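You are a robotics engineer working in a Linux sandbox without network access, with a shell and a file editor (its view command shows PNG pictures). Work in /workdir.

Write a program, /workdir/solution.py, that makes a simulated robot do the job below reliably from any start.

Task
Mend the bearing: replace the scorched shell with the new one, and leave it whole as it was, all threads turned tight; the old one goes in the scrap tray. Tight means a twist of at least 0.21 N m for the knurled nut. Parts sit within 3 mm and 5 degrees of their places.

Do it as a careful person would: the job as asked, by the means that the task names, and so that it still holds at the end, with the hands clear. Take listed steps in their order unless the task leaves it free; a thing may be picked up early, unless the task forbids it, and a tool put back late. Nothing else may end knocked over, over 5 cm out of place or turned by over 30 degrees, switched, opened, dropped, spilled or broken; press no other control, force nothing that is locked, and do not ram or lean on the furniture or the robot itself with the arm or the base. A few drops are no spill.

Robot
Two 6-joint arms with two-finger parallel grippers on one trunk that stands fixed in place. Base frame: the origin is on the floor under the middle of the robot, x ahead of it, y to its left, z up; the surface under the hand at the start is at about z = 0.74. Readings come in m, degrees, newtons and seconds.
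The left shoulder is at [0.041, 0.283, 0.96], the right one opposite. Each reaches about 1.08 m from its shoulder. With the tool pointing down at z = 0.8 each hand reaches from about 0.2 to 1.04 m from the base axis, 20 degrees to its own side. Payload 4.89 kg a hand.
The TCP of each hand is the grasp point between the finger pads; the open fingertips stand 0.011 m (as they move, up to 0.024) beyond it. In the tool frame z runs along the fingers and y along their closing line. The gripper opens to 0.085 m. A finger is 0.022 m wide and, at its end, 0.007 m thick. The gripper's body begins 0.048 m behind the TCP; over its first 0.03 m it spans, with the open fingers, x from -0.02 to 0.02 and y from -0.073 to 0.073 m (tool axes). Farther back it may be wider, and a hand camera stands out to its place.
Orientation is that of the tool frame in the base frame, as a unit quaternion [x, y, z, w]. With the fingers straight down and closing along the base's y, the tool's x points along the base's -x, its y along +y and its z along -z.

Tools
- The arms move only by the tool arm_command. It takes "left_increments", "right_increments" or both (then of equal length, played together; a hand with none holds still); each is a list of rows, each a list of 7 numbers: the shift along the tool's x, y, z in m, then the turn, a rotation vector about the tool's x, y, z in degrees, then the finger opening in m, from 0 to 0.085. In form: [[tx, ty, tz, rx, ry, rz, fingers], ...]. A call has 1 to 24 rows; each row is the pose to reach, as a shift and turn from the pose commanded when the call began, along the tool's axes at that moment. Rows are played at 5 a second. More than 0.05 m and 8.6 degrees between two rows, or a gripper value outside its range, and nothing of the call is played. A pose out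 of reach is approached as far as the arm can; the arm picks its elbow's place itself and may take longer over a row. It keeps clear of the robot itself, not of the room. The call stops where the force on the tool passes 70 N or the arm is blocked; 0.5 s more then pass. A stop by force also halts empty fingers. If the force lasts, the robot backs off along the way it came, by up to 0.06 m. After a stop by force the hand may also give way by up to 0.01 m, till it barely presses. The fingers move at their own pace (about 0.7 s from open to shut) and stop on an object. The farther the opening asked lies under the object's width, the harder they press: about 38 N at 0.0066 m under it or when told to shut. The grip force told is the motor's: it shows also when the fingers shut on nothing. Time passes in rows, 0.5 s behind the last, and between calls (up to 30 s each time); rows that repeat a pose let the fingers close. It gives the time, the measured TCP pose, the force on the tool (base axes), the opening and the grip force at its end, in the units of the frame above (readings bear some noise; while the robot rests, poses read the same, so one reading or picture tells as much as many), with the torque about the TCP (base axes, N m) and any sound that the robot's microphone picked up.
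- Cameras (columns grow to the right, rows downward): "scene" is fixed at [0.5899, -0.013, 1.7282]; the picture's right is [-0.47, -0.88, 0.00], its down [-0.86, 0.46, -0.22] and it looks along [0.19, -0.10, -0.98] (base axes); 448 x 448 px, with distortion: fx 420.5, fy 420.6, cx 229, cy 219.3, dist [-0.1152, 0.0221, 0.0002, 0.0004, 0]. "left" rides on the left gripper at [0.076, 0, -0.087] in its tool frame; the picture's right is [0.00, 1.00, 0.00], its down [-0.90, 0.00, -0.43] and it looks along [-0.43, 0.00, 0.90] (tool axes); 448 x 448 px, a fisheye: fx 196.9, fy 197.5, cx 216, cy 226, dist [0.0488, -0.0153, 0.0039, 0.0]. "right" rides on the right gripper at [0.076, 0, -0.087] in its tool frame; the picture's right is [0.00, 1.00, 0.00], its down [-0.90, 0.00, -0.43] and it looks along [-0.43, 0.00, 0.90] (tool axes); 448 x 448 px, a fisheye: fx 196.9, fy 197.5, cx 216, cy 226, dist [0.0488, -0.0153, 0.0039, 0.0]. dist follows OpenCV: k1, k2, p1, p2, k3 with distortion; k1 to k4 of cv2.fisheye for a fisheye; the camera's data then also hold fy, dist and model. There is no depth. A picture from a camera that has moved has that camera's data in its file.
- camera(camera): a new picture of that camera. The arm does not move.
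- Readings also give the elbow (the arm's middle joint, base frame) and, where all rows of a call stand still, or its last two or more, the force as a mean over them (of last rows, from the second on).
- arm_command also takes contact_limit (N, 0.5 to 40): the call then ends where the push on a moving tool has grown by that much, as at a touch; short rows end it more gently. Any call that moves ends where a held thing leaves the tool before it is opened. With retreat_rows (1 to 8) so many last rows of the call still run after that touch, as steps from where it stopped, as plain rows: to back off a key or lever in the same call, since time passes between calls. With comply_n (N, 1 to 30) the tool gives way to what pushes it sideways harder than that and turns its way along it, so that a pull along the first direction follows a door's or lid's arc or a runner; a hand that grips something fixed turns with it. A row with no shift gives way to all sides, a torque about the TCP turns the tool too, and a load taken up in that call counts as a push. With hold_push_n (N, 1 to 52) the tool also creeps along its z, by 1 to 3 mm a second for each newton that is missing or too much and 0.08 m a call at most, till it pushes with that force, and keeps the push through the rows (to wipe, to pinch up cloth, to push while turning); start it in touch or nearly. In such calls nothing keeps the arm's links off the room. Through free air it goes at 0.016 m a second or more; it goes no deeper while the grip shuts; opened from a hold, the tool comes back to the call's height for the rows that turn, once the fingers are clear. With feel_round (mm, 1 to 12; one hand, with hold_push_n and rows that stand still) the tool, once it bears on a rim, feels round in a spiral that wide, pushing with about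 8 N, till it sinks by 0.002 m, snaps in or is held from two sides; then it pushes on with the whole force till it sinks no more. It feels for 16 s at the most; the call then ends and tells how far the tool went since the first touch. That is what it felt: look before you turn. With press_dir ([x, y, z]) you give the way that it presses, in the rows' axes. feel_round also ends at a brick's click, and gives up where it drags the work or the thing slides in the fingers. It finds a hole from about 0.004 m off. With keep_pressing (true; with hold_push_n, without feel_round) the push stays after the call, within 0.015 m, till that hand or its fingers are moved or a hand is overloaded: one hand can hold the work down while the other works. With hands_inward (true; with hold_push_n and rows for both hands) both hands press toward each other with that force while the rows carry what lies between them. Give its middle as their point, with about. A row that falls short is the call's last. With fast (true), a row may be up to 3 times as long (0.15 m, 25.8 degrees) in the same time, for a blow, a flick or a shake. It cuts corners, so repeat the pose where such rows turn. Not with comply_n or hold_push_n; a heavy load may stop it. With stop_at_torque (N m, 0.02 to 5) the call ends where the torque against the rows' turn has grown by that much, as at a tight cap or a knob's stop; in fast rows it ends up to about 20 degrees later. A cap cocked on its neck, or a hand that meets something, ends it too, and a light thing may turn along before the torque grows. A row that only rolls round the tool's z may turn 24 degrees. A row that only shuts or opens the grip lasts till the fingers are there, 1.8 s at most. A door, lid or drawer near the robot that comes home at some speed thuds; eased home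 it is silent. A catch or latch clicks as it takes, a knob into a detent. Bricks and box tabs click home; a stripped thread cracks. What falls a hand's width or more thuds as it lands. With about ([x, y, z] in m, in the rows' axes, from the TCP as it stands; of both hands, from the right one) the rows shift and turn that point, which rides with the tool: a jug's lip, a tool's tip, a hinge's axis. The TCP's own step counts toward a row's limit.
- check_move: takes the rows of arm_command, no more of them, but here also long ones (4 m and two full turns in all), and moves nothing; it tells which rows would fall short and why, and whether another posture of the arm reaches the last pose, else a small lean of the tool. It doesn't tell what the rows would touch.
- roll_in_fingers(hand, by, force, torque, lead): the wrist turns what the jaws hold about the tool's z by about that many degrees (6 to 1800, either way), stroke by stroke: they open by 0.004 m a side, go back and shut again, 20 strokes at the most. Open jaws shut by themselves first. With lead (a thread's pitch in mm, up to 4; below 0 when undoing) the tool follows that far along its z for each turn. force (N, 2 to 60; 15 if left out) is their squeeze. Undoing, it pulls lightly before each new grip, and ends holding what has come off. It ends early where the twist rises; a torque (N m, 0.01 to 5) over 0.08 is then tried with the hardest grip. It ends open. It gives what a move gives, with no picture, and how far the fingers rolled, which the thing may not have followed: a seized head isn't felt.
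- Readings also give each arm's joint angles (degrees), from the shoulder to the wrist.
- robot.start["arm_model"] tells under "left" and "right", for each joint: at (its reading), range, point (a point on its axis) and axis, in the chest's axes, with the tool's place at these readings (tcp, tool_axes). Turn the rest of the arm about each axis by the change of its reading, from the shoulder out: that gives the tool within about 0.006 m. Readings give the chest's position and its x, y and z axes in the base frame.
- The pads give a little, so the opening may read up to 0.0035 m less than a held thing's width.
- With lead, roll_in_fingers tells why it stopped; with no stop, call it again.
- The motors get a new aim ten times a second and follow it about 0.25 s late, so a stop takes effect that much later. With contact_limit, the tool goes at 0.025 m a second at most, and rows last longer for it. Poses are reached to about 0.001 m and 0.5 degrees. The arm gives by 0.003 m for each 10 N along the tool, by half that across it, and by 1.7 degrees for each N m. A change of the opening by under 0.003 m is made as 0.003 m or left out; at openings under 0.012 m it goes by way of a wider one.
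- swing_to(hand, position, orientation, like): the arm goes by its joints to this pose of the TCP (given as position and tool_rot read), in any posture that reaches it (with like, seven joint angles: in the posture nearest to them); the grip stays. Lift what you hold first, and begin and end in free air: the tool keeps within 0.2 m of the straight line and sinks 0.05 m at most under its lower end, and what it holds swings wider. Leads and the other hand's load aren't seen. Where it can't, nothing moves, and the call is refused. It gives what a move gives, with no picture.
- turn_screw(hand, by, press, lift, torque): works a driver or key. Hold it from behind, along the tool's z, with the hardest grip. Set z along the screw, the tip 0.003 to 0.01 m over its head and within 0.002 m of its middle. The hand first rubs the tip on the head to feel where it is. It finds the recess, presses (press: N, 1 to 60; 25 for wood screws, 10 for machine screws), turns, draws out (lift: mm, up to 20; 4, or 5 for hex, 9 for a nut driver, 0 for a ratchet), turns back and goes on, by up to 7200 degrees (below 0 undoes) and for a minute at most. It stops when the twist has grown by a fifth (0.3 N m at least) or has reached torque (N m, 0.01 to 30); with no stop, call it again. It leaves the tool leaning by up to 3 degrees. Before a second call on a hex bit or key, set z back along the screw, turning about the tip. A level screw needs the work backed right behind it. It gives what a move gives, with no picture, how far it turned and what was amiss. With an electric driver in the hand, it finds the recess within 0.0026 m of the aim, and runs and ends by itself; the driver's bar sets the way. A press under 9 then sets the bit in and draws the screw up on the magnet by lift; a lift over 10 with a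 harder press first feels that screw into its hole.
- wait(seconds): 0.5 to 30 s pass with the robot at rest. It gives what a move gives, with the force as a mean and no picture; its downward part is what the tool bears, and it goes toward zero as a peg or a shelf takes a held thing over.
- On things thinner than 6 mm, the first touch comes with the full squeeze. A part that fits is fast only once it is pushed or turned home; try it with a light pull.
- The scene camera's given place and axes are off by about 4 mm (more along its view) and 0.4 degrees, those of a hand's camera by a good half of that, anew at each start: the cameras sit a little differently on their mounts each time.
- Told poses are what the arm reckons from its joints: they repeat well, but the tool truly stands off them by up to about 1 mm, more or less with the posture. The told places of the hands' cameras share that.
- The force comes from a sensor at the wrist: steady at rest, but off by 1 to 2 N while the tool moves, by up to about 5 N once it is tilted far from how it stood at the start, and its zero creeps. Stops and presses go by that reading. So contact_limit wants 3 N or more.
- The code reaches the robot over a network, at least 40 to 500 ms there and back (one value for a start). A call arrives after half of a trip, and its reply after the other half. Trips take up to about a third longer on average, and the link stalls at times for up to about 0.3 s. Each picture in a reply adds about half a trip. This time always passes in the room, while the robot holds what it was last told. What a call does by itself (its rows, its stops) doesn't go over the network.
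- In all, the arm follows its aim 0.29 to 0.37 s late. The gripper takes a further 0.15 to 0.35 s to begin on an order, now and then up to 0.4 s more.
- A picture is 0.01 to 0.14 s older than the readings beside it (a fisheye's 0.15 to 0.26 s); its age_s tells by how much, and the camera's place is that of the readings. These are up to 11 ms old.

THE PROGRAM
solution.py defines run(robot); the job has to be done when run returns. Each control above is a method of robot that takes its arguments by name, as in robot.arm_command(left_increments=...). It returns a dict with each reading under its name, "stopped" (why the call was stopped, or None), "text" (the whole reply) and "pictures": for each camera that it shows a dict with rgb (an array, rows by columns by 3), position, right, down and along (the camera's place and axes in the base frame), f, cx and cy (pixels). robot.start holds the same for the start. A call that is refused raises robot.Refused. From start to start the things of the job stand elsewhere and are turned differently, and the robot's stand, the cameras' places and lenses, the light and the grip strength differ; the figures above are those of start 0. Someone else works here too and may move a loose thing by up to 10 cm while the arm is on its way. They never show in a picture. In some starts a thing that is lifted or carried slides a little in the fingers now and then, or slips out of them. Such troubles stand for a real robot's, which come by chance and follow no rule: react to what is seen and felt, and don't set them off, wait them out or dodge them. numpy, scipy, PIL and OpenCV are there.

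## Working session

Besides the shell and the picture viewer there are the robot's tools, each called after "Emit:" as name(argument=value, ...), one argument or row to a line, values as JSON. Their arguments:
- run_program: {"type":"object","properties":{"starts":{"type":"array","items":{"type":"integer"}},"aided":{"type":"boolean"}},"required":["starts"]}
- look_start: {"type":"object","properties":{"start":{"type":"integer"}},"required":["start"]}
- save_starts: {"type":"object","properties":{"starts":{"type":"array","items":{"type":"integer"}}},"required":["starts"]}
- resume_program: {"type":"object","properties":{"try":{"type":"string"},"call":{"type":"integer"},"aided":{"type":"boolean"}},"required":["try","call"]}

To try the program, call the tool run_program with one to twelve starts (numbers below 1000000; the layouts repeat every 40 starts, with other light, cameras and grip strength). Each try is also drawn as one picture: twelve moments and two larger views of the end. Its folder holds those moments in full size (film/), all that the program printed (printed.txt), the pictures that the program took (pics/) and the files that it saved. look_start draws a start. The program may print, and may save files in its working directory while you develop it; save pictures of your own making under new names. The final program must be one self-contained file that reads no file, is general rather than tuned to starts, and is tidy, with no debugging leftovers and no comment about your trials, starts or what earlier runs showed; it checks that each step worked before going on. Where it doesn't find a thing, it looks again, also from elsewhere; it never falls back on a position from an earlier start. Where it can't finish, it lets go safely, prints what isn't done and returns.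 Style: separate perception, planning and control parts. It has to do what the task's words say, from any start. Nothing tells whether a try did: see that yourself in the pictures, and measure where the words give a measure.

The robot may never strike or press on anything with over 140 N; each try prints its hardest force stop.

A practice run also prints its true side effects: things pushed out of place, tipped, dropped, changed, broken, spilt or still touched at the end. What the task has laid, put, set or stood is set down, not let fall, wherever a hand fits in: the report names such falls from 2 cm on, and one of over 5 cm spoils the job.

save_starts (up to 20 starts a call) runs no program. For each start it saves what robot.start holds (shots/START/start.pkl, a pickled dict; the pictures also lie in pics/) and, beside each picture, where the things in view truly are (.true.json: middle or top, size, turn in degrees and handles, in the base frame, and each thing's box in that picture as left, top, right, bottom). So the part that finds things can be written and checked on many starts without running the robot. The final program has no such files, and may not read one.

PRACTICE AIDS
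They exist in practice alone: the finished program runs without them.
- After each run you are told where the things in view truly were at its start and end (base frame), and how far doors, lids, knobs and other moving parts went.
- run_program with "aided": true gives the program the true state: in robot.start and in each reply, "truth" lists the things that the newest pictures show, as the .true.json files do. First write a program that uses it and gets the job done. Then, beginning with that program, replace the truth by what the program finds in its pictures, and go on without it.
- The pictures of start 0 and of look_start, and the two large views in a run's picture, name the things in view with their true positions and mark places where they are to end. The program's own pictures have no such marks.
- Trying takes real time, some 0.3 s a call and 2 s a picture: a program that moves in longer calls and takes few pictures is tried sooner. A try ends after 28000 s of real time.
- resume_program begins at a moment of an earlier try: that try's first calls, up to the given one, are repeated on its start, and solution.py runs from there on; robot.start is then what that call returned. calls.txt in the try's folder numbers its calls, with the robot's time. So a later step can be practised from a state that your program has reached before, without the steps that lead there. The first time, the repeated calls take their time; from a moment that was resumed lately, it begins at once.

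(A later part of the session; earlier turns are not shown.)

View /workdir/view/m_scene_0.png

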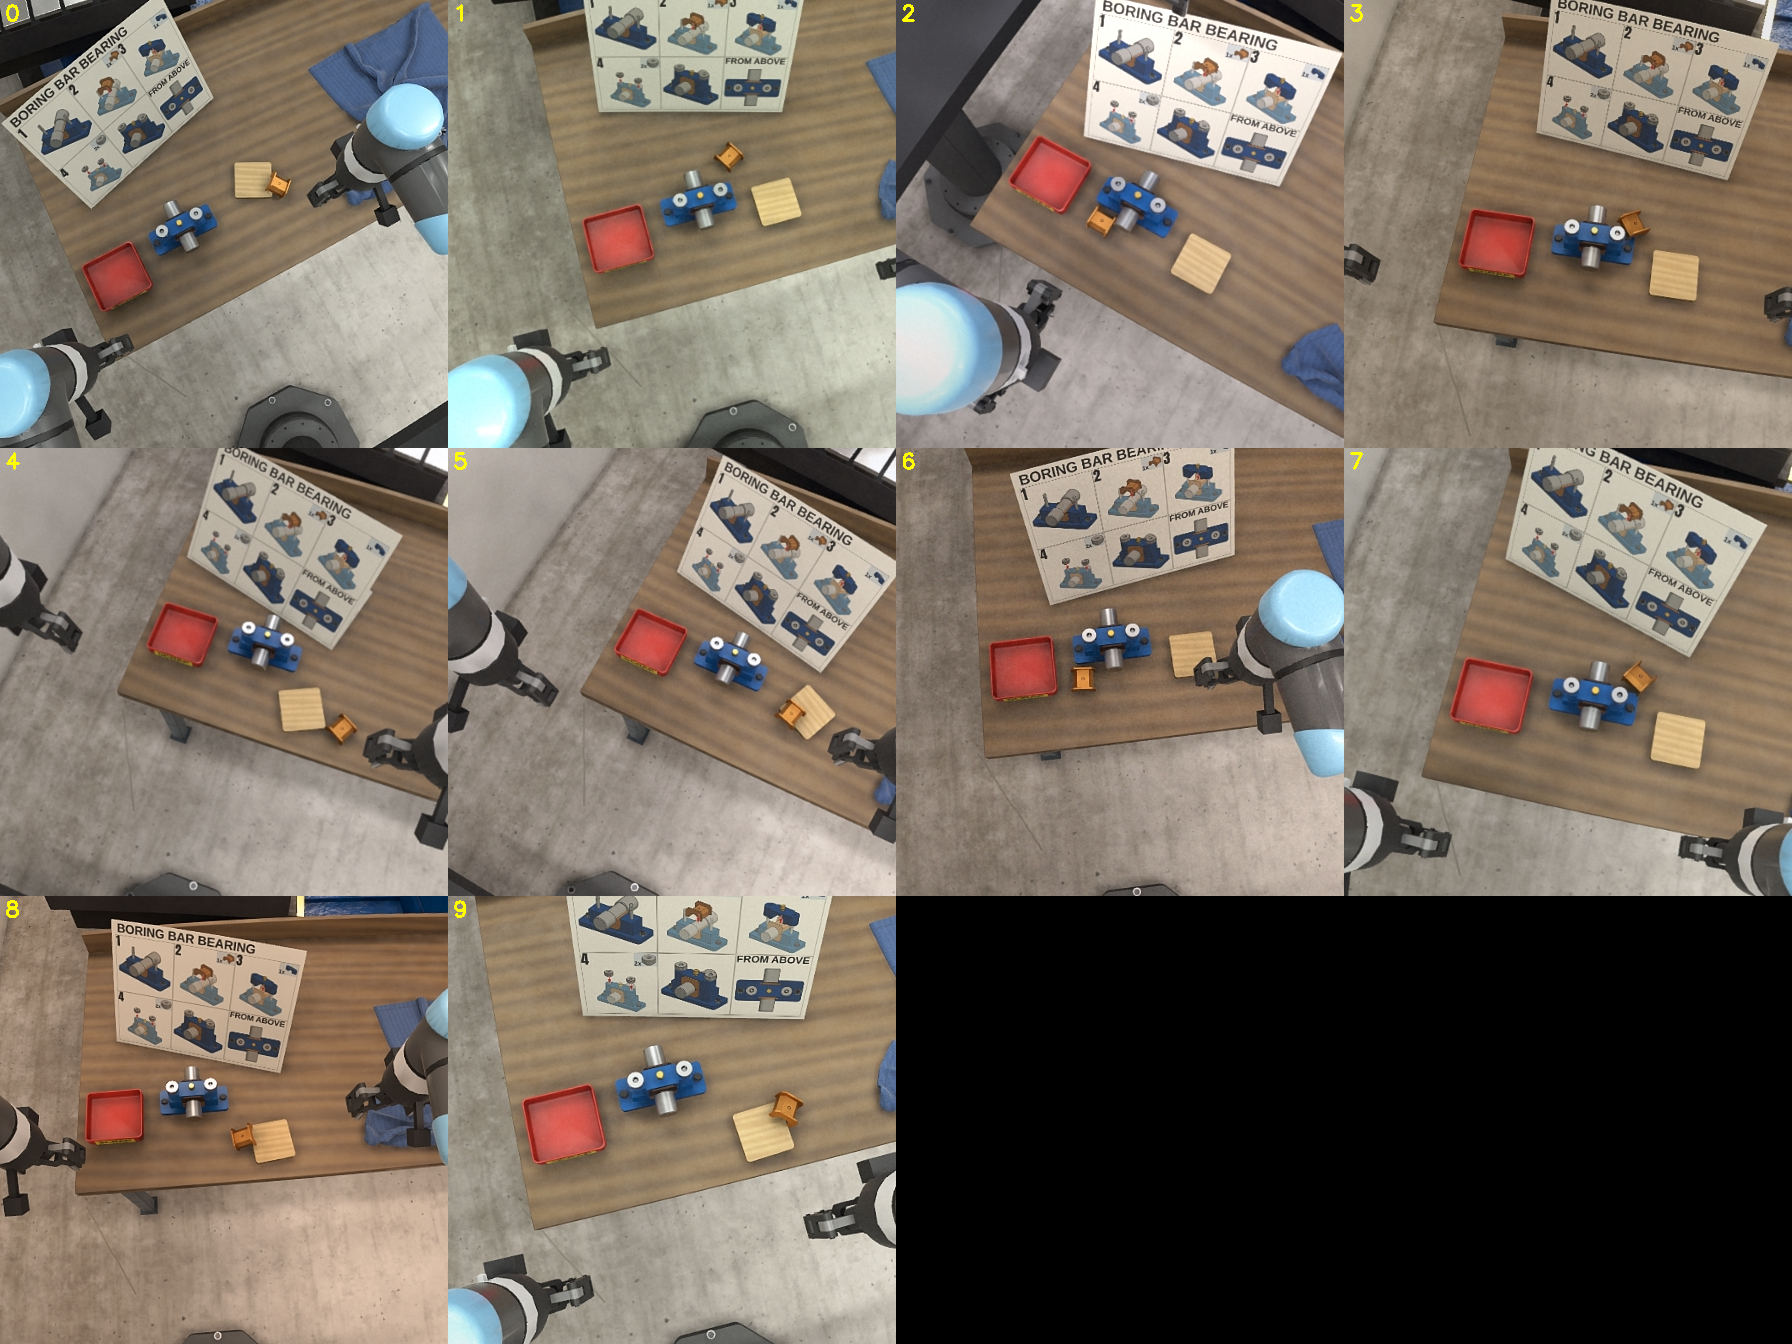

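View /workdir/view/m_scene_1.png

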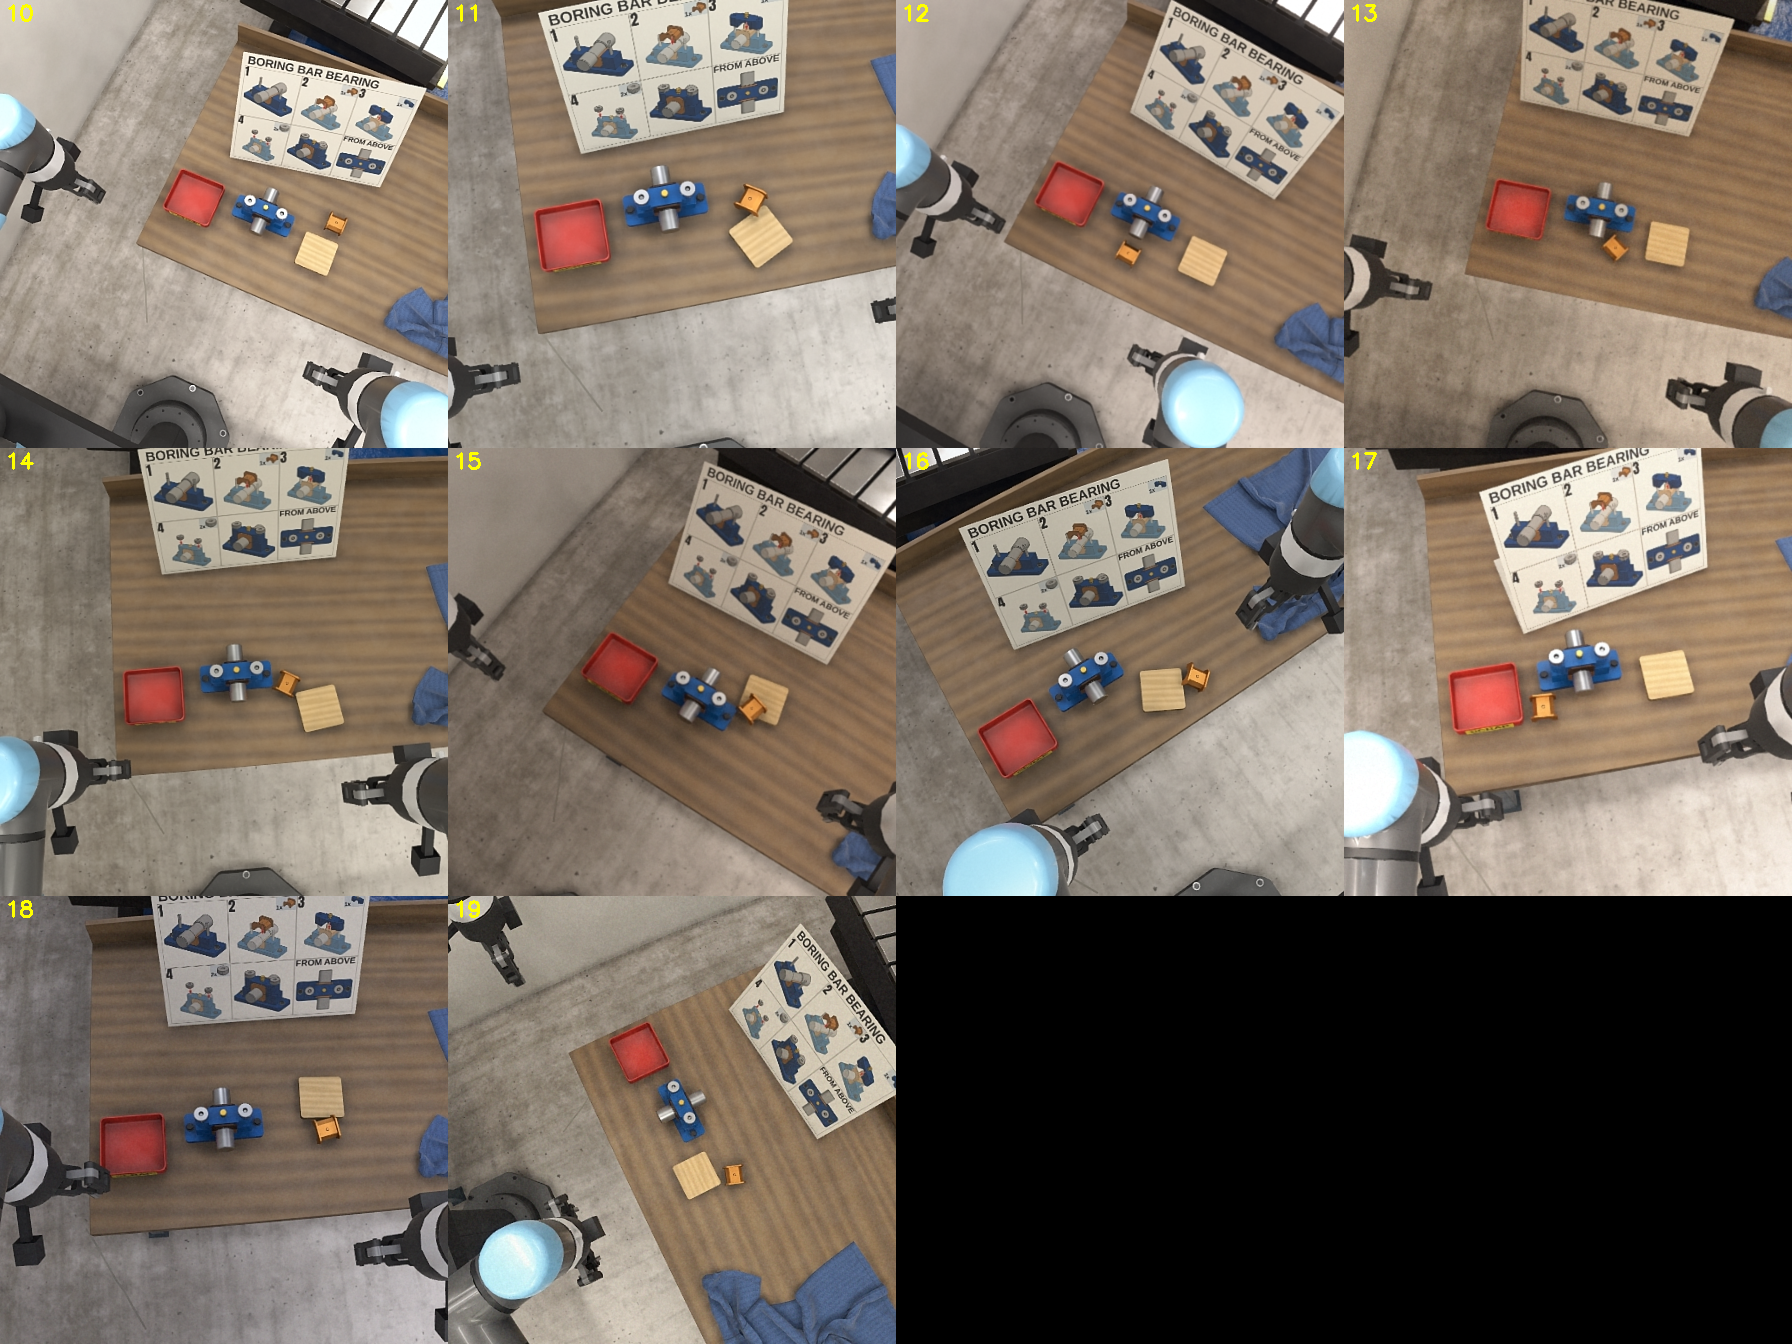

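View /workdir/view/m_scene_2.png

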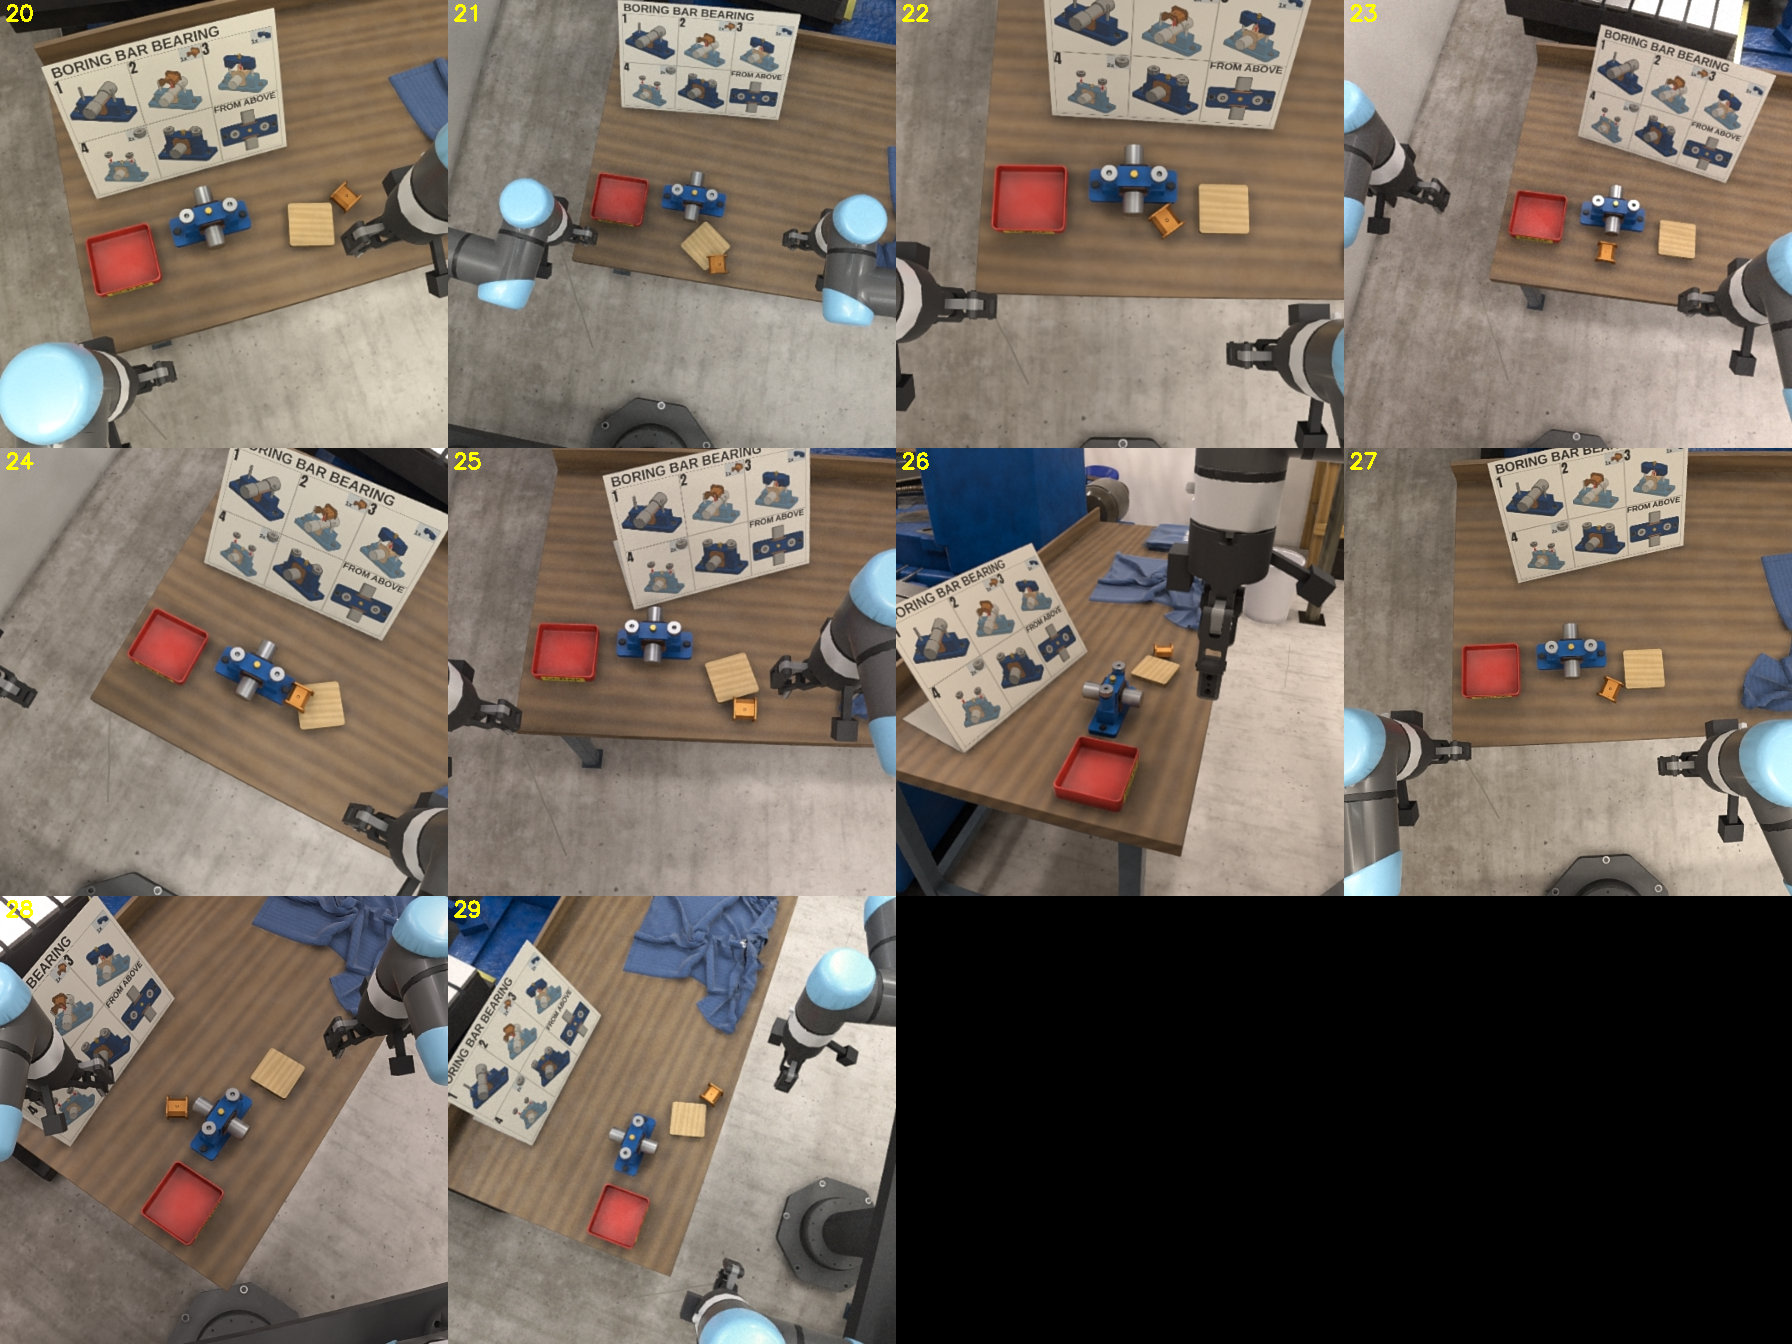

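View /workdir/view/m_scene_3.png

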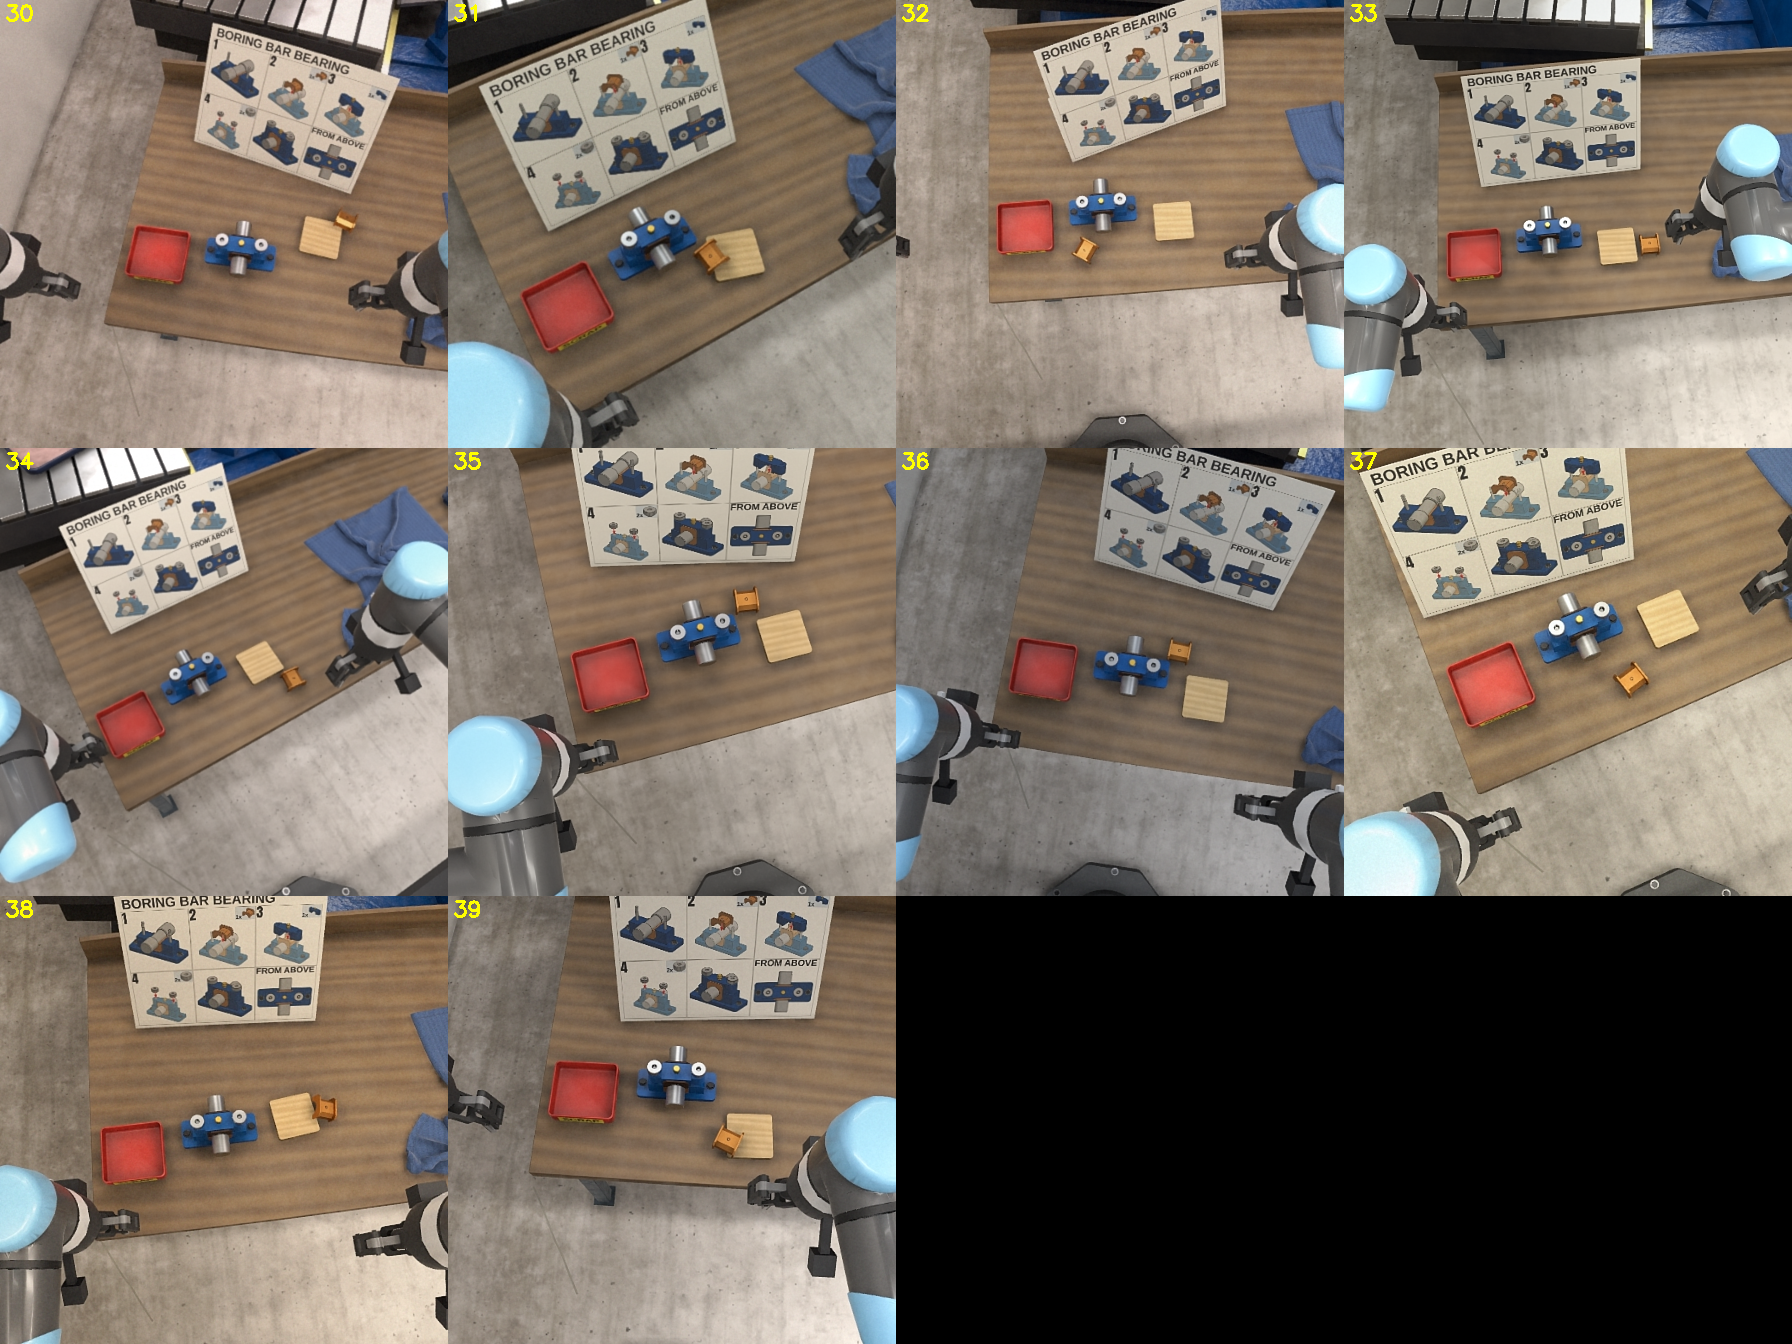

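```bash
cd /workdir; cat > dev/tab.py <<'E'
import pickle, numpy as np, json
for s in range(40):
    T={}
    for cam in ['scene','left','right']:
        for t in json.load(open(f'shots/{s}/pics/000_{cam}.true.json'))['things']:
            if 'centre' in t: T[t['name']]=t
    f=lambda n: ('%.3f %.3f %.3f y%4d t%2d'%(*T[n]['centre'],T[n]['yaw'],T[n]['tilt']) if n in T else '-')
    g=lambda n: ('%.3f %.3f y%4d'%(*T[n]['centre'][:2],T[n]['yaw']) if n in T else '-')
    print(s,'cap',g('bearing cap'),'| new',f('new shell'),'| brd',g('parts board'),'| tray',g('scrap tray'),'| lf',g('leaflet'), [n for n in T if n not in ('bearing cap','new shell','parts board','scrap tray','leaflet','knurled nut','scorched shell')], T['new shell']['size'] if T['new shell']['size']!=[0.05,0.045,0.029] else '')
E
python3 dev/tab.py
```

```text
0 cap 0.810 -0.010 y -90 | new 0.797 -0.262 0.764 y 131 t20 | brd 0.839 -0.217 y-117 | tray 0.780 0.175 y -90 | lf - [] 
1 cap 0.810 -0.010 y -90 | new 0.894 -0.104 0.754 y-149 t 0 | brd 0.770 -0.175 y -90 | tray 0.780 0.175 y -90 | lf - [] 
2 cap 0.610 0.010 y   0 | new 0.565 -0.052 0.754 y -92 t 0 | brd - | tray - | lf 0.617 0.235 y  14 [] 
3 cap 0.810 0.090 y -90 | new 0.859 0.015 0.761 y -58 t17 | brd 0.770 -0.075 y -90 | tray 0.780 0.275 y -90 | lf - [] 
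4 cap 0.810 -0.010 y -90 | new 0.686 -0.218 0.754 y-121 t 0 | brd 0.701 -0.126 y -66 | tray 0.780 0.175 y -90 | lf - [] 
5 cap 0.810 -0.010 y -90 | new 0.755 -0.170 0.768 y-107 t 0 | brd 0.782 -0.204 y-116 | tray - | lf - [] 
6 cap 0.810 -0.010 y -90 | new 0.743 0.056 0.754 y -94 t 0 | brd 0.770 -0.175 y -90 | tray 0.780 0.175 y -90 | lf - [] 
7 cap 0.810 -0.010 y -90 | new 0.870 -0.085 0.760 y -35 t15 | brd 0.770 -0.175 y -90 | tray 0.780 0.175 y -90 | lf - [] 
8 cap 0.810 -0.010 y -90 | new 0.706 -0.116 0.762 y   7 t24 | brd 0.694 -0.180 y -83 | tray 0.780 0.175 y -90 | lf - [] 
9 cap 0.810 -0.010 y -90 | new 0.712 -0.219 0.766 y-129 t23 | brd 0.685 -0.169 y -87 | tray 0.780 0.175 y -90 | lf - [] 
10 cap 0.810 -0.010 y -90 | new 0.865 -0.194 0.754 y 179 t 0 | brd - | tray 0.780 0.175 y -90 | lf - [] 
11 cap 0.810 -0.010 y -90 | new 0.785 -0.172 0.762 y-130 t20 | brd 0.714 -0.178 y -64 | tray 0.780 0.175 y -90 | lf - [] 
12 cap 0.810 -0.010 y -90 | new 0.711 -0.012 0.754 y 176 t 0 | brd 0.770 -0.175 y -90 | tray 0.780 0.175 y -90 | lf - [] 
13 cap 0.810 -0.010 y -90 | new 0.737 -0.059 0.754 y -36 t 0 | brd 0.770 -0.175 y -90 | tray 0.780 0.175 y -90 | lf - [] 
14 cap 0.810 -0.010 y -90 | new 0.783 -0.121 0.754 y-121 t 0 | brd 0.723 -0.189 y -82 | tray 0.780 0.175 y -90 | lf - [] 
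15 cap 0.810 -0.010 y -90 | new 0.848 -0.116 0.768 y-108 t 0 | brd 0.886 -0.127 y -81 | tray 0.780 0.175 y -90 | lf - [] 
16 cap 0.810 -0.010 y -90 | new 0.686 -0.210 0.761 y 130 t20 | brd 0.704 -0.136 y-119 | tray 0.780 0.175 y -90 | lf - [] 
17 cap 0.810 -0.010 y -90 | new 0.744 0.070 0.754 y -94 t 0 | brd 0.770 -0.175 y -90 | tray 0.780 0.175 y -90 | lf - [] 
18 cap 0.810 -0.010 y -90 | new 0.780 -0.217 0.762 y  11 t18 | brd - | tray 0.780 0.175 y -90 | lf - [] 
19 cap 0.810 -0.010 y -90 | new 0.853 -0.216 0.754 y -20 t 0 | brd 0.770 -0.175 y -90 | tray 0.780 0.175 y -90 | lf - [] 
20 cap 0.810 -0.010 y -90 | new 0.788 -0.295 0.754 y -62 t 0 | brd 0.752 -0.206 y-105 | tray 0.780 0.175 y -90 | lf - [] 
21 cap 0.810 -0.010 y -90 | new 0.657 -0.096 0.762 y -77 t20 | brd 0.699 -0.057 y-127 | tray 0.780 0.175 y -90 | lf - [] 
22 cap 0.810 -0.010 y -90 | new 0.745 -0.071 0.754 y 127 t 0 | brd 0.770 -0.175 y -90 | tray 0.780 0.175 y -90 | lf - [] 
23 cap 0.810 -0.010 y -90 | new 0.710 -0.004 0.754 y  88 t 0 | brd 0.770 -0.175 y -90 | tray 0.780 0.175 y -90 | lf - [] 
24 cap 0.810 -0.010 y -90 | new 0.804 -0.108 0.768 y -91 t 3 | brd 0.814 -0.153 y -56 | tray 0.780 0.175 y -90 | lf - [] 
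25 cap 0.810 0.040 y -90 | new 0.669 -0.149 0.761 y 180 t18 | brd 0.740 -0.124 y -71 | tray 0.780 0.225 y -90 | lf - [] 
26 cap 0.810 -0.010 y -90 | new 0.754 -0.252 0.761 y 107 t17 | brd 0.754 -0.172 y-103 | tray 0.780 0.175 y -90 | lf - [] 
27 cap 0.810 0.090 y -90 | new 0.725 0.006 0.754 y-117 t 0 | brd 0.770 -0.075 y -90 | tray 0.780 0.275 y -90 | lf - [] 
28 cap 0.580 -0.071 y -45 | new 0.634 0.016 0.754 y -12 t 0 | brd 0.668 -0.216 y -45 | tray 0.428 0.039 y -45 | lf 0.816 0.189 y -42 [] 
29 cap 0.810 0.040 y -90 | new 0.665 -0.155 0.754 y -16 t 0 | brd 0.702 -0.070 y -75 | tray 0.780 0.225 y -90 | lf - [] 
30 cap 0.810 0.090 y -90 | new 0.927 -0.147 0.762 y -19 t20 | brd 0.876 -0.092 y -96 | tray 0.780 0.275 y -90 | lf - [] 
31 cap 0.810 -0.010 y -90 | new 0.737 -0.091 0.762 y  95 t20 | brd 0.722 -0.135 y-108 | tray - | lf - [] 
32 cap 0.810 -0.010 y -90 | new 0.715 0.037 0.754 y-123 t 0 | brd 0.770 -0.175 y -90 | tray 0.780 0.175 y -90 | lf - [] 
33 cap 0.810 -0.010 y -90 | new 0.766 -0.254 0.754 y 179 t 0 | brd 0.770 -0.175 y -90 | tray 0.780 0.175 y -90 | lf - [] 
34 cap 0.810 -0.010 y -90 | new 0.689 -0.223 0.754 y -95 t 0 | brd 0.770 -0.175 y -90 | tray 0.780 0.175 y -90 | lf - [] 
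35 cap 0.810 -0.010 y -90 | new 0.860 -0.122 0.754 y  -8 t 0 | brd 0.770 -0.175 y -90 | tray 0.780 0.175 y -90 | lf - [] 
36 cap 0.810 0.040 y -90 | new 0.864 -0.056 0.754 y 177 t 0 | brd 0.770 -0.125 y -90 | tray 0.780 0.225 y -90 | lf - [] 
37 cap 0.810 -0.010 y -90 | new 0.690 -0.062 0.754 y-166 t 0 | brd 0.770 -0.175 y -90 | tray 0.780 0.175 y -90 | lf - [] 
38 cap 0.810 0.040 y -90 | new 0.829 -0.191 0.762 y 171 t25 | brd - | tray 0.780 0.225 y -90 | lf - [] 
39 cap 0.810 -0.010 y -90 | new 0.693 -0.117 0.768 y -23 t 0 | brd 0.709 -0.160 y -88 | tray 0.780 0.175 y -90 | lf - [] 
```

```bash
cd /workdir; cat > solution.py <<'E'
import numpy as np, pickle
from scipy.spatial.transform import Rotation as Rot

def run(robot):
    st = dict(robot.start)
    log=[]
    def pose(h):
        return np.array(st[h+'_position']), Rot.from_quat(st[h+'_tool_rot'])
    def go(h,p,R,w=0.085):
        p0,R0=pose(h)
        d=R0.inv().apply(np.array(p)-p0); rv=np.degrees((R0.inv()*R).as_rotvec())
        n=int(max(np.linalg.norm(d)/0.04,np.linalg.norm(rv)/8,1))+1
        rows=[list(d*(i+1)/n)+list(rv*(i+1)/n)+[w] for i in range(n)]
        r=robot.arm_command(**{h+'_increments':rows})
        st.update(r); print(r['text'], list(r.keys()), list(r['pictures'].keys()))
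        r=robot.wait(seconds=0.5); st.update(r)
        r=robot.camera(camera=h); print(r['text'], list(r.keys()))
        log.append(r)
    D=Rot.from_quat([0,1,0,0])
    Z=lambda a:Rot.from_euler('z',a,degrees=True)
    h='right'
    go(h,[0.81,-0.01,0.95],D)
    go(h,[0.81,-0.01,0.88],D)
    go(h,[0.85,-0.01,0.87],D)
    go(h,[0.81,-0.01,0.88],Z(45)*D)
    go(h,[0.81,-0.01,0.88],Z(90)*D)
    go(h,[0.81,-0.05,0.87],Z(90)*D)
    go(h,[0.797,-0.262,0.86],Z(90)*D)
    go(h,[0.797,-0.262,0.83],Z(41)*D)
    go(h,[0.797,-0.262,0.83],Z(0)*D)
    go(h,[0.797,-0.262,0.83],Z(-49)*D)
    go(h,[0.75,-0.01,0.90],D)
    go(h,[0.74,-0.01,0.82],Rot.from_euler('y',-35,degrees=True)*D)
    go(h,[0.9,0.05,0.95],Rot.from_euler('y',-35,degrees=True)*D)
    pickle.dump(log,open('log.pkl','wb'))
E
```

```text
(no output)
```

Emit:
run_program(
  starts=[0],
  aided=true,
)

```text
start 0: the program ran to its end; ended at 47 s after 39 calls; force stops 0; side effects: none; picture: runs/003_start0/film.png
truly, at the start (base frame, m): new shell middle [0.797, -0.262, 0.764], turned 131.0 degrees; bearing cap middle [0.81, -0.01, 0.808], turned -90.0 degrees; knurled nut middle [0.81, 0.032, 0.824], turned -90.0 degrees; knurled nut middle [0.81, -0.052, 0.824], turned -90.0 degrees; scorched shell middle [0.81, -0.01, 0.8], turned -90.0 degrees; scrap tray top [0.78, 0.175, 0.744], turned -90.0 degrees; parts board middle [0.839, -0.217, 0.747], turned -117.0 degrees; scrap tray middle [0.78, 0.175, 0.756], turned -90.0 degrees
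truly, at the end (base frame, m): new shell middle [0.797, -0.262, 0.764], turned 131.0 degrees; bearing cap middle [0.81, -0.01, 0.808], turned -90.0 degrees; knurled nut middle [0.81, 0.032, 0.824], turned -90.0 degrees; knurled nut middle [0.81, -0.052, 0.824], turned -90.0 degrees; scorched shell middle [0.81, -0.01, 0.8], turned -90.0 degrees; scrap tray top [0.78, 0.175, 0.744], turned -90.0 degrees; leaflet middle [1.116, -0.006, 0.873], turned -73.0 degrees; scrap tray middle [0.78, 0.175, 0.756], turned -90.0 degrees; parts board middle [0.839, -0.217, 0.747], turned -117.0 degrees
'text', 'taken', 'truth', 'pictures']
time: 42.3
left_position: [0.6183, 0.2075, 1.0497]
left_tool_rot: [0.0, 1.0, 0.0, 0.0]
left_wrist_force: [0.3, -0.1, 0.0]
left_moment: [0.01, 0.05, -0.01]
left_width: 0.0851
left_grip_force: 0.1
left_joint angles: [7.9, 13.4, 0.0, 88.6, 102.1, 90.0, 7.9]
left_elbow: [0.1569, 0.4, 1.373]
right_position: [0.7407, -0.009, 0.82]
right_tool_rot: [-0.001, 0.954, 0.0, 0.301]
right_wrist_force: [-0.3, -0.4, -0.4]
right_moment: [0.04, -0.02, 0.04]
right_width: 0.0851
right_grip_force: 0.0
right_joint angles: [25.8, 47.2, 0.0, 89.3, 168.7, 104.4, 21.5]
right_elbow: [0.3382, -0.2778, 1.249]
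right joints allow a turn about the tool's z of: [150.0, -190.0]
chest position: [-0.0002, 0.0001, 0.96]
chest axes: [[1.0, 0.0, 0.0], [0.0, 1.0, 0.0], [0.0, 0.0, 1.0]] ['stopped', 'text', 'time', 'left_position', 'left_tool_rot', 'left_wrist_force', 'left_moment', 'left_width', 'left_grip_force', 'left_joint angles', 'left_elbow', 'right_position', 'right_tool_rot', 'right_wrist_force', 'right_moment', 'right_width', 'right_grip_force', 'right_joint angles', 'right_elbow', "right joints allow a turn about the tool's z of", 'chest position', 'chest axes', 'truth', 'pictures'] []
taken ['stopped', 'text', 'taken', 'truth', 'pictures']
time: 45.7
left_position: [0.6182, 0.2075, 1.0497]
left_tool_rot: [0.0, 1.0, 0.0, 0.0]
left_wrist_force: [0.4, 0.1, 0.2]
left_moment: [-0.02, 0.05, -0.02]
left_width: 0.0851
left_grip_force: 0.1
left_joint angles: [7.9, 13.4, 0.0, 88.6, 102.1, 90.0, 7.9]
left_elbow: [0.1569, 0.4, 1.373]
right_position: [0.8999, 0.0497, 0.9503]
right_tool_rot: [-0.001, 0.954, -0.001, 0.299]
right_wrist_force: [-0.6, -0.2, 0.0]
right_moment: [0.02, -0.05, 0.01]
right_width: 0.0851
right_grip_force: 0.0
right_joint angles: [24.7, 59.3, 0.0, 42.6, 134.2, 103.8, 20.6]
right_elbow: [0.3891, -0.2612, 1.177]
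right joints allow a turn about the tool's z of: [150.0, -190.0]
chest position: [-0.0002, 0.0001, 0.96]
chest axes: [[1.0, 0.0, 0.0], [0.0, 1.0, 0.0], [0.0, 0.0, 1.0]] ['stopped', 'text', 'time', 'left_position', 'left_tool_rot', 'left_wrist_force', 'left_moment', 'left_width', 'left_grip_force', 'left_joint angles', 'left_elbow', 'right_position', 'right_tool_rot', 'right_wrist_force', 'right_moment', 'right_width', 'right_grip_force', 'right_joint angles', 'right_elbow', "right joints allow a turn about the tool's z of", 'chest position', 'chest axes', 'truth', 'pictures'] []
taken ['stopped', 'text', 'taken', 'truth', 'pictures']
```

```bash
cd /workdir; ls -R runs/003_start0 | head -80; cat runs/003_start0/calls.txt | head
```

```text
runs/003_start0:
calls.txt
film
film.png
log.pkl
pics
printed.txt
solution.py

runs/003_start0/film:
00_0s.png
01_7s.png
02_7s.png
03_13s.png
04_19s.png
05_26s.png
06_26s.png
07_34s.png
08_39s.png
09_46s.png
10_46s.png
11_47s.png

runs/003_start0/pics:
000_left.json
000_left.png
000_right.json
000_right.png
000_scene.json
000_scene.png
003_right.json
003_right.png
007_right.json
007_right.png
010_right.json
010_right.png
014_right.json
014_right.png
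017_right.json
017_right.png
021_right.json
021_right.png
024_right.json
024_right.png
028_right.json
028_right.png
031_right.json
031_right.png
035_right.json
035_right.png
039_right.json
039_right.png
042_right.json
042_right.png
046_right.json
046_right.png
1 3.2 s arm_command
2 4.4 s wait
3 4.5 s camera
4 6.7 s arm_command
5 7.9 s wait
6 8.1 s camera
7 9.4 s arm_command
8 10.6 s wait
9 10.8 s camera
10 12.9 s arm_command
```

```bash
cd /workdir; cat > dev/m2.py <<'E'
import sys, cv2, numpy as np, glob
out=sys.argv[1]; cols=int(sys.argv[2]); sc=float(sys.argv[3]); fs=sys.argv[4:]
ims=[]
for f in fs:
    im=cv2.imread(f); im=cv2.resize(im,None,fx=sc,fy=sc,interpolation=cv2.INTER_CUBIC)
    cv2.putText(im,f.split('/')[-1][:-4],(5,15),0,0.5,(0,255,255),1); ims.append(im)
while len(ims)%cols: ims.append(np.zeros_like(ims[0]))
cv2.imwrite(out,np.vstack([np.hstack(ims[i:i+cols]) for i in range(0,len(ims),cols)]))
E
P=runs/003_start0/pics; python3 dev/m2.py view/a.png 2 2 $P/007_right.png $P/010_right.png $P/017_right.png $P/021_right.png; python3 dev/m2.py view/b.png 2 2 $P/028_right.png $P/035_right.png $P/042_right.png $P/046_right.png
```

```text
(no output)
```

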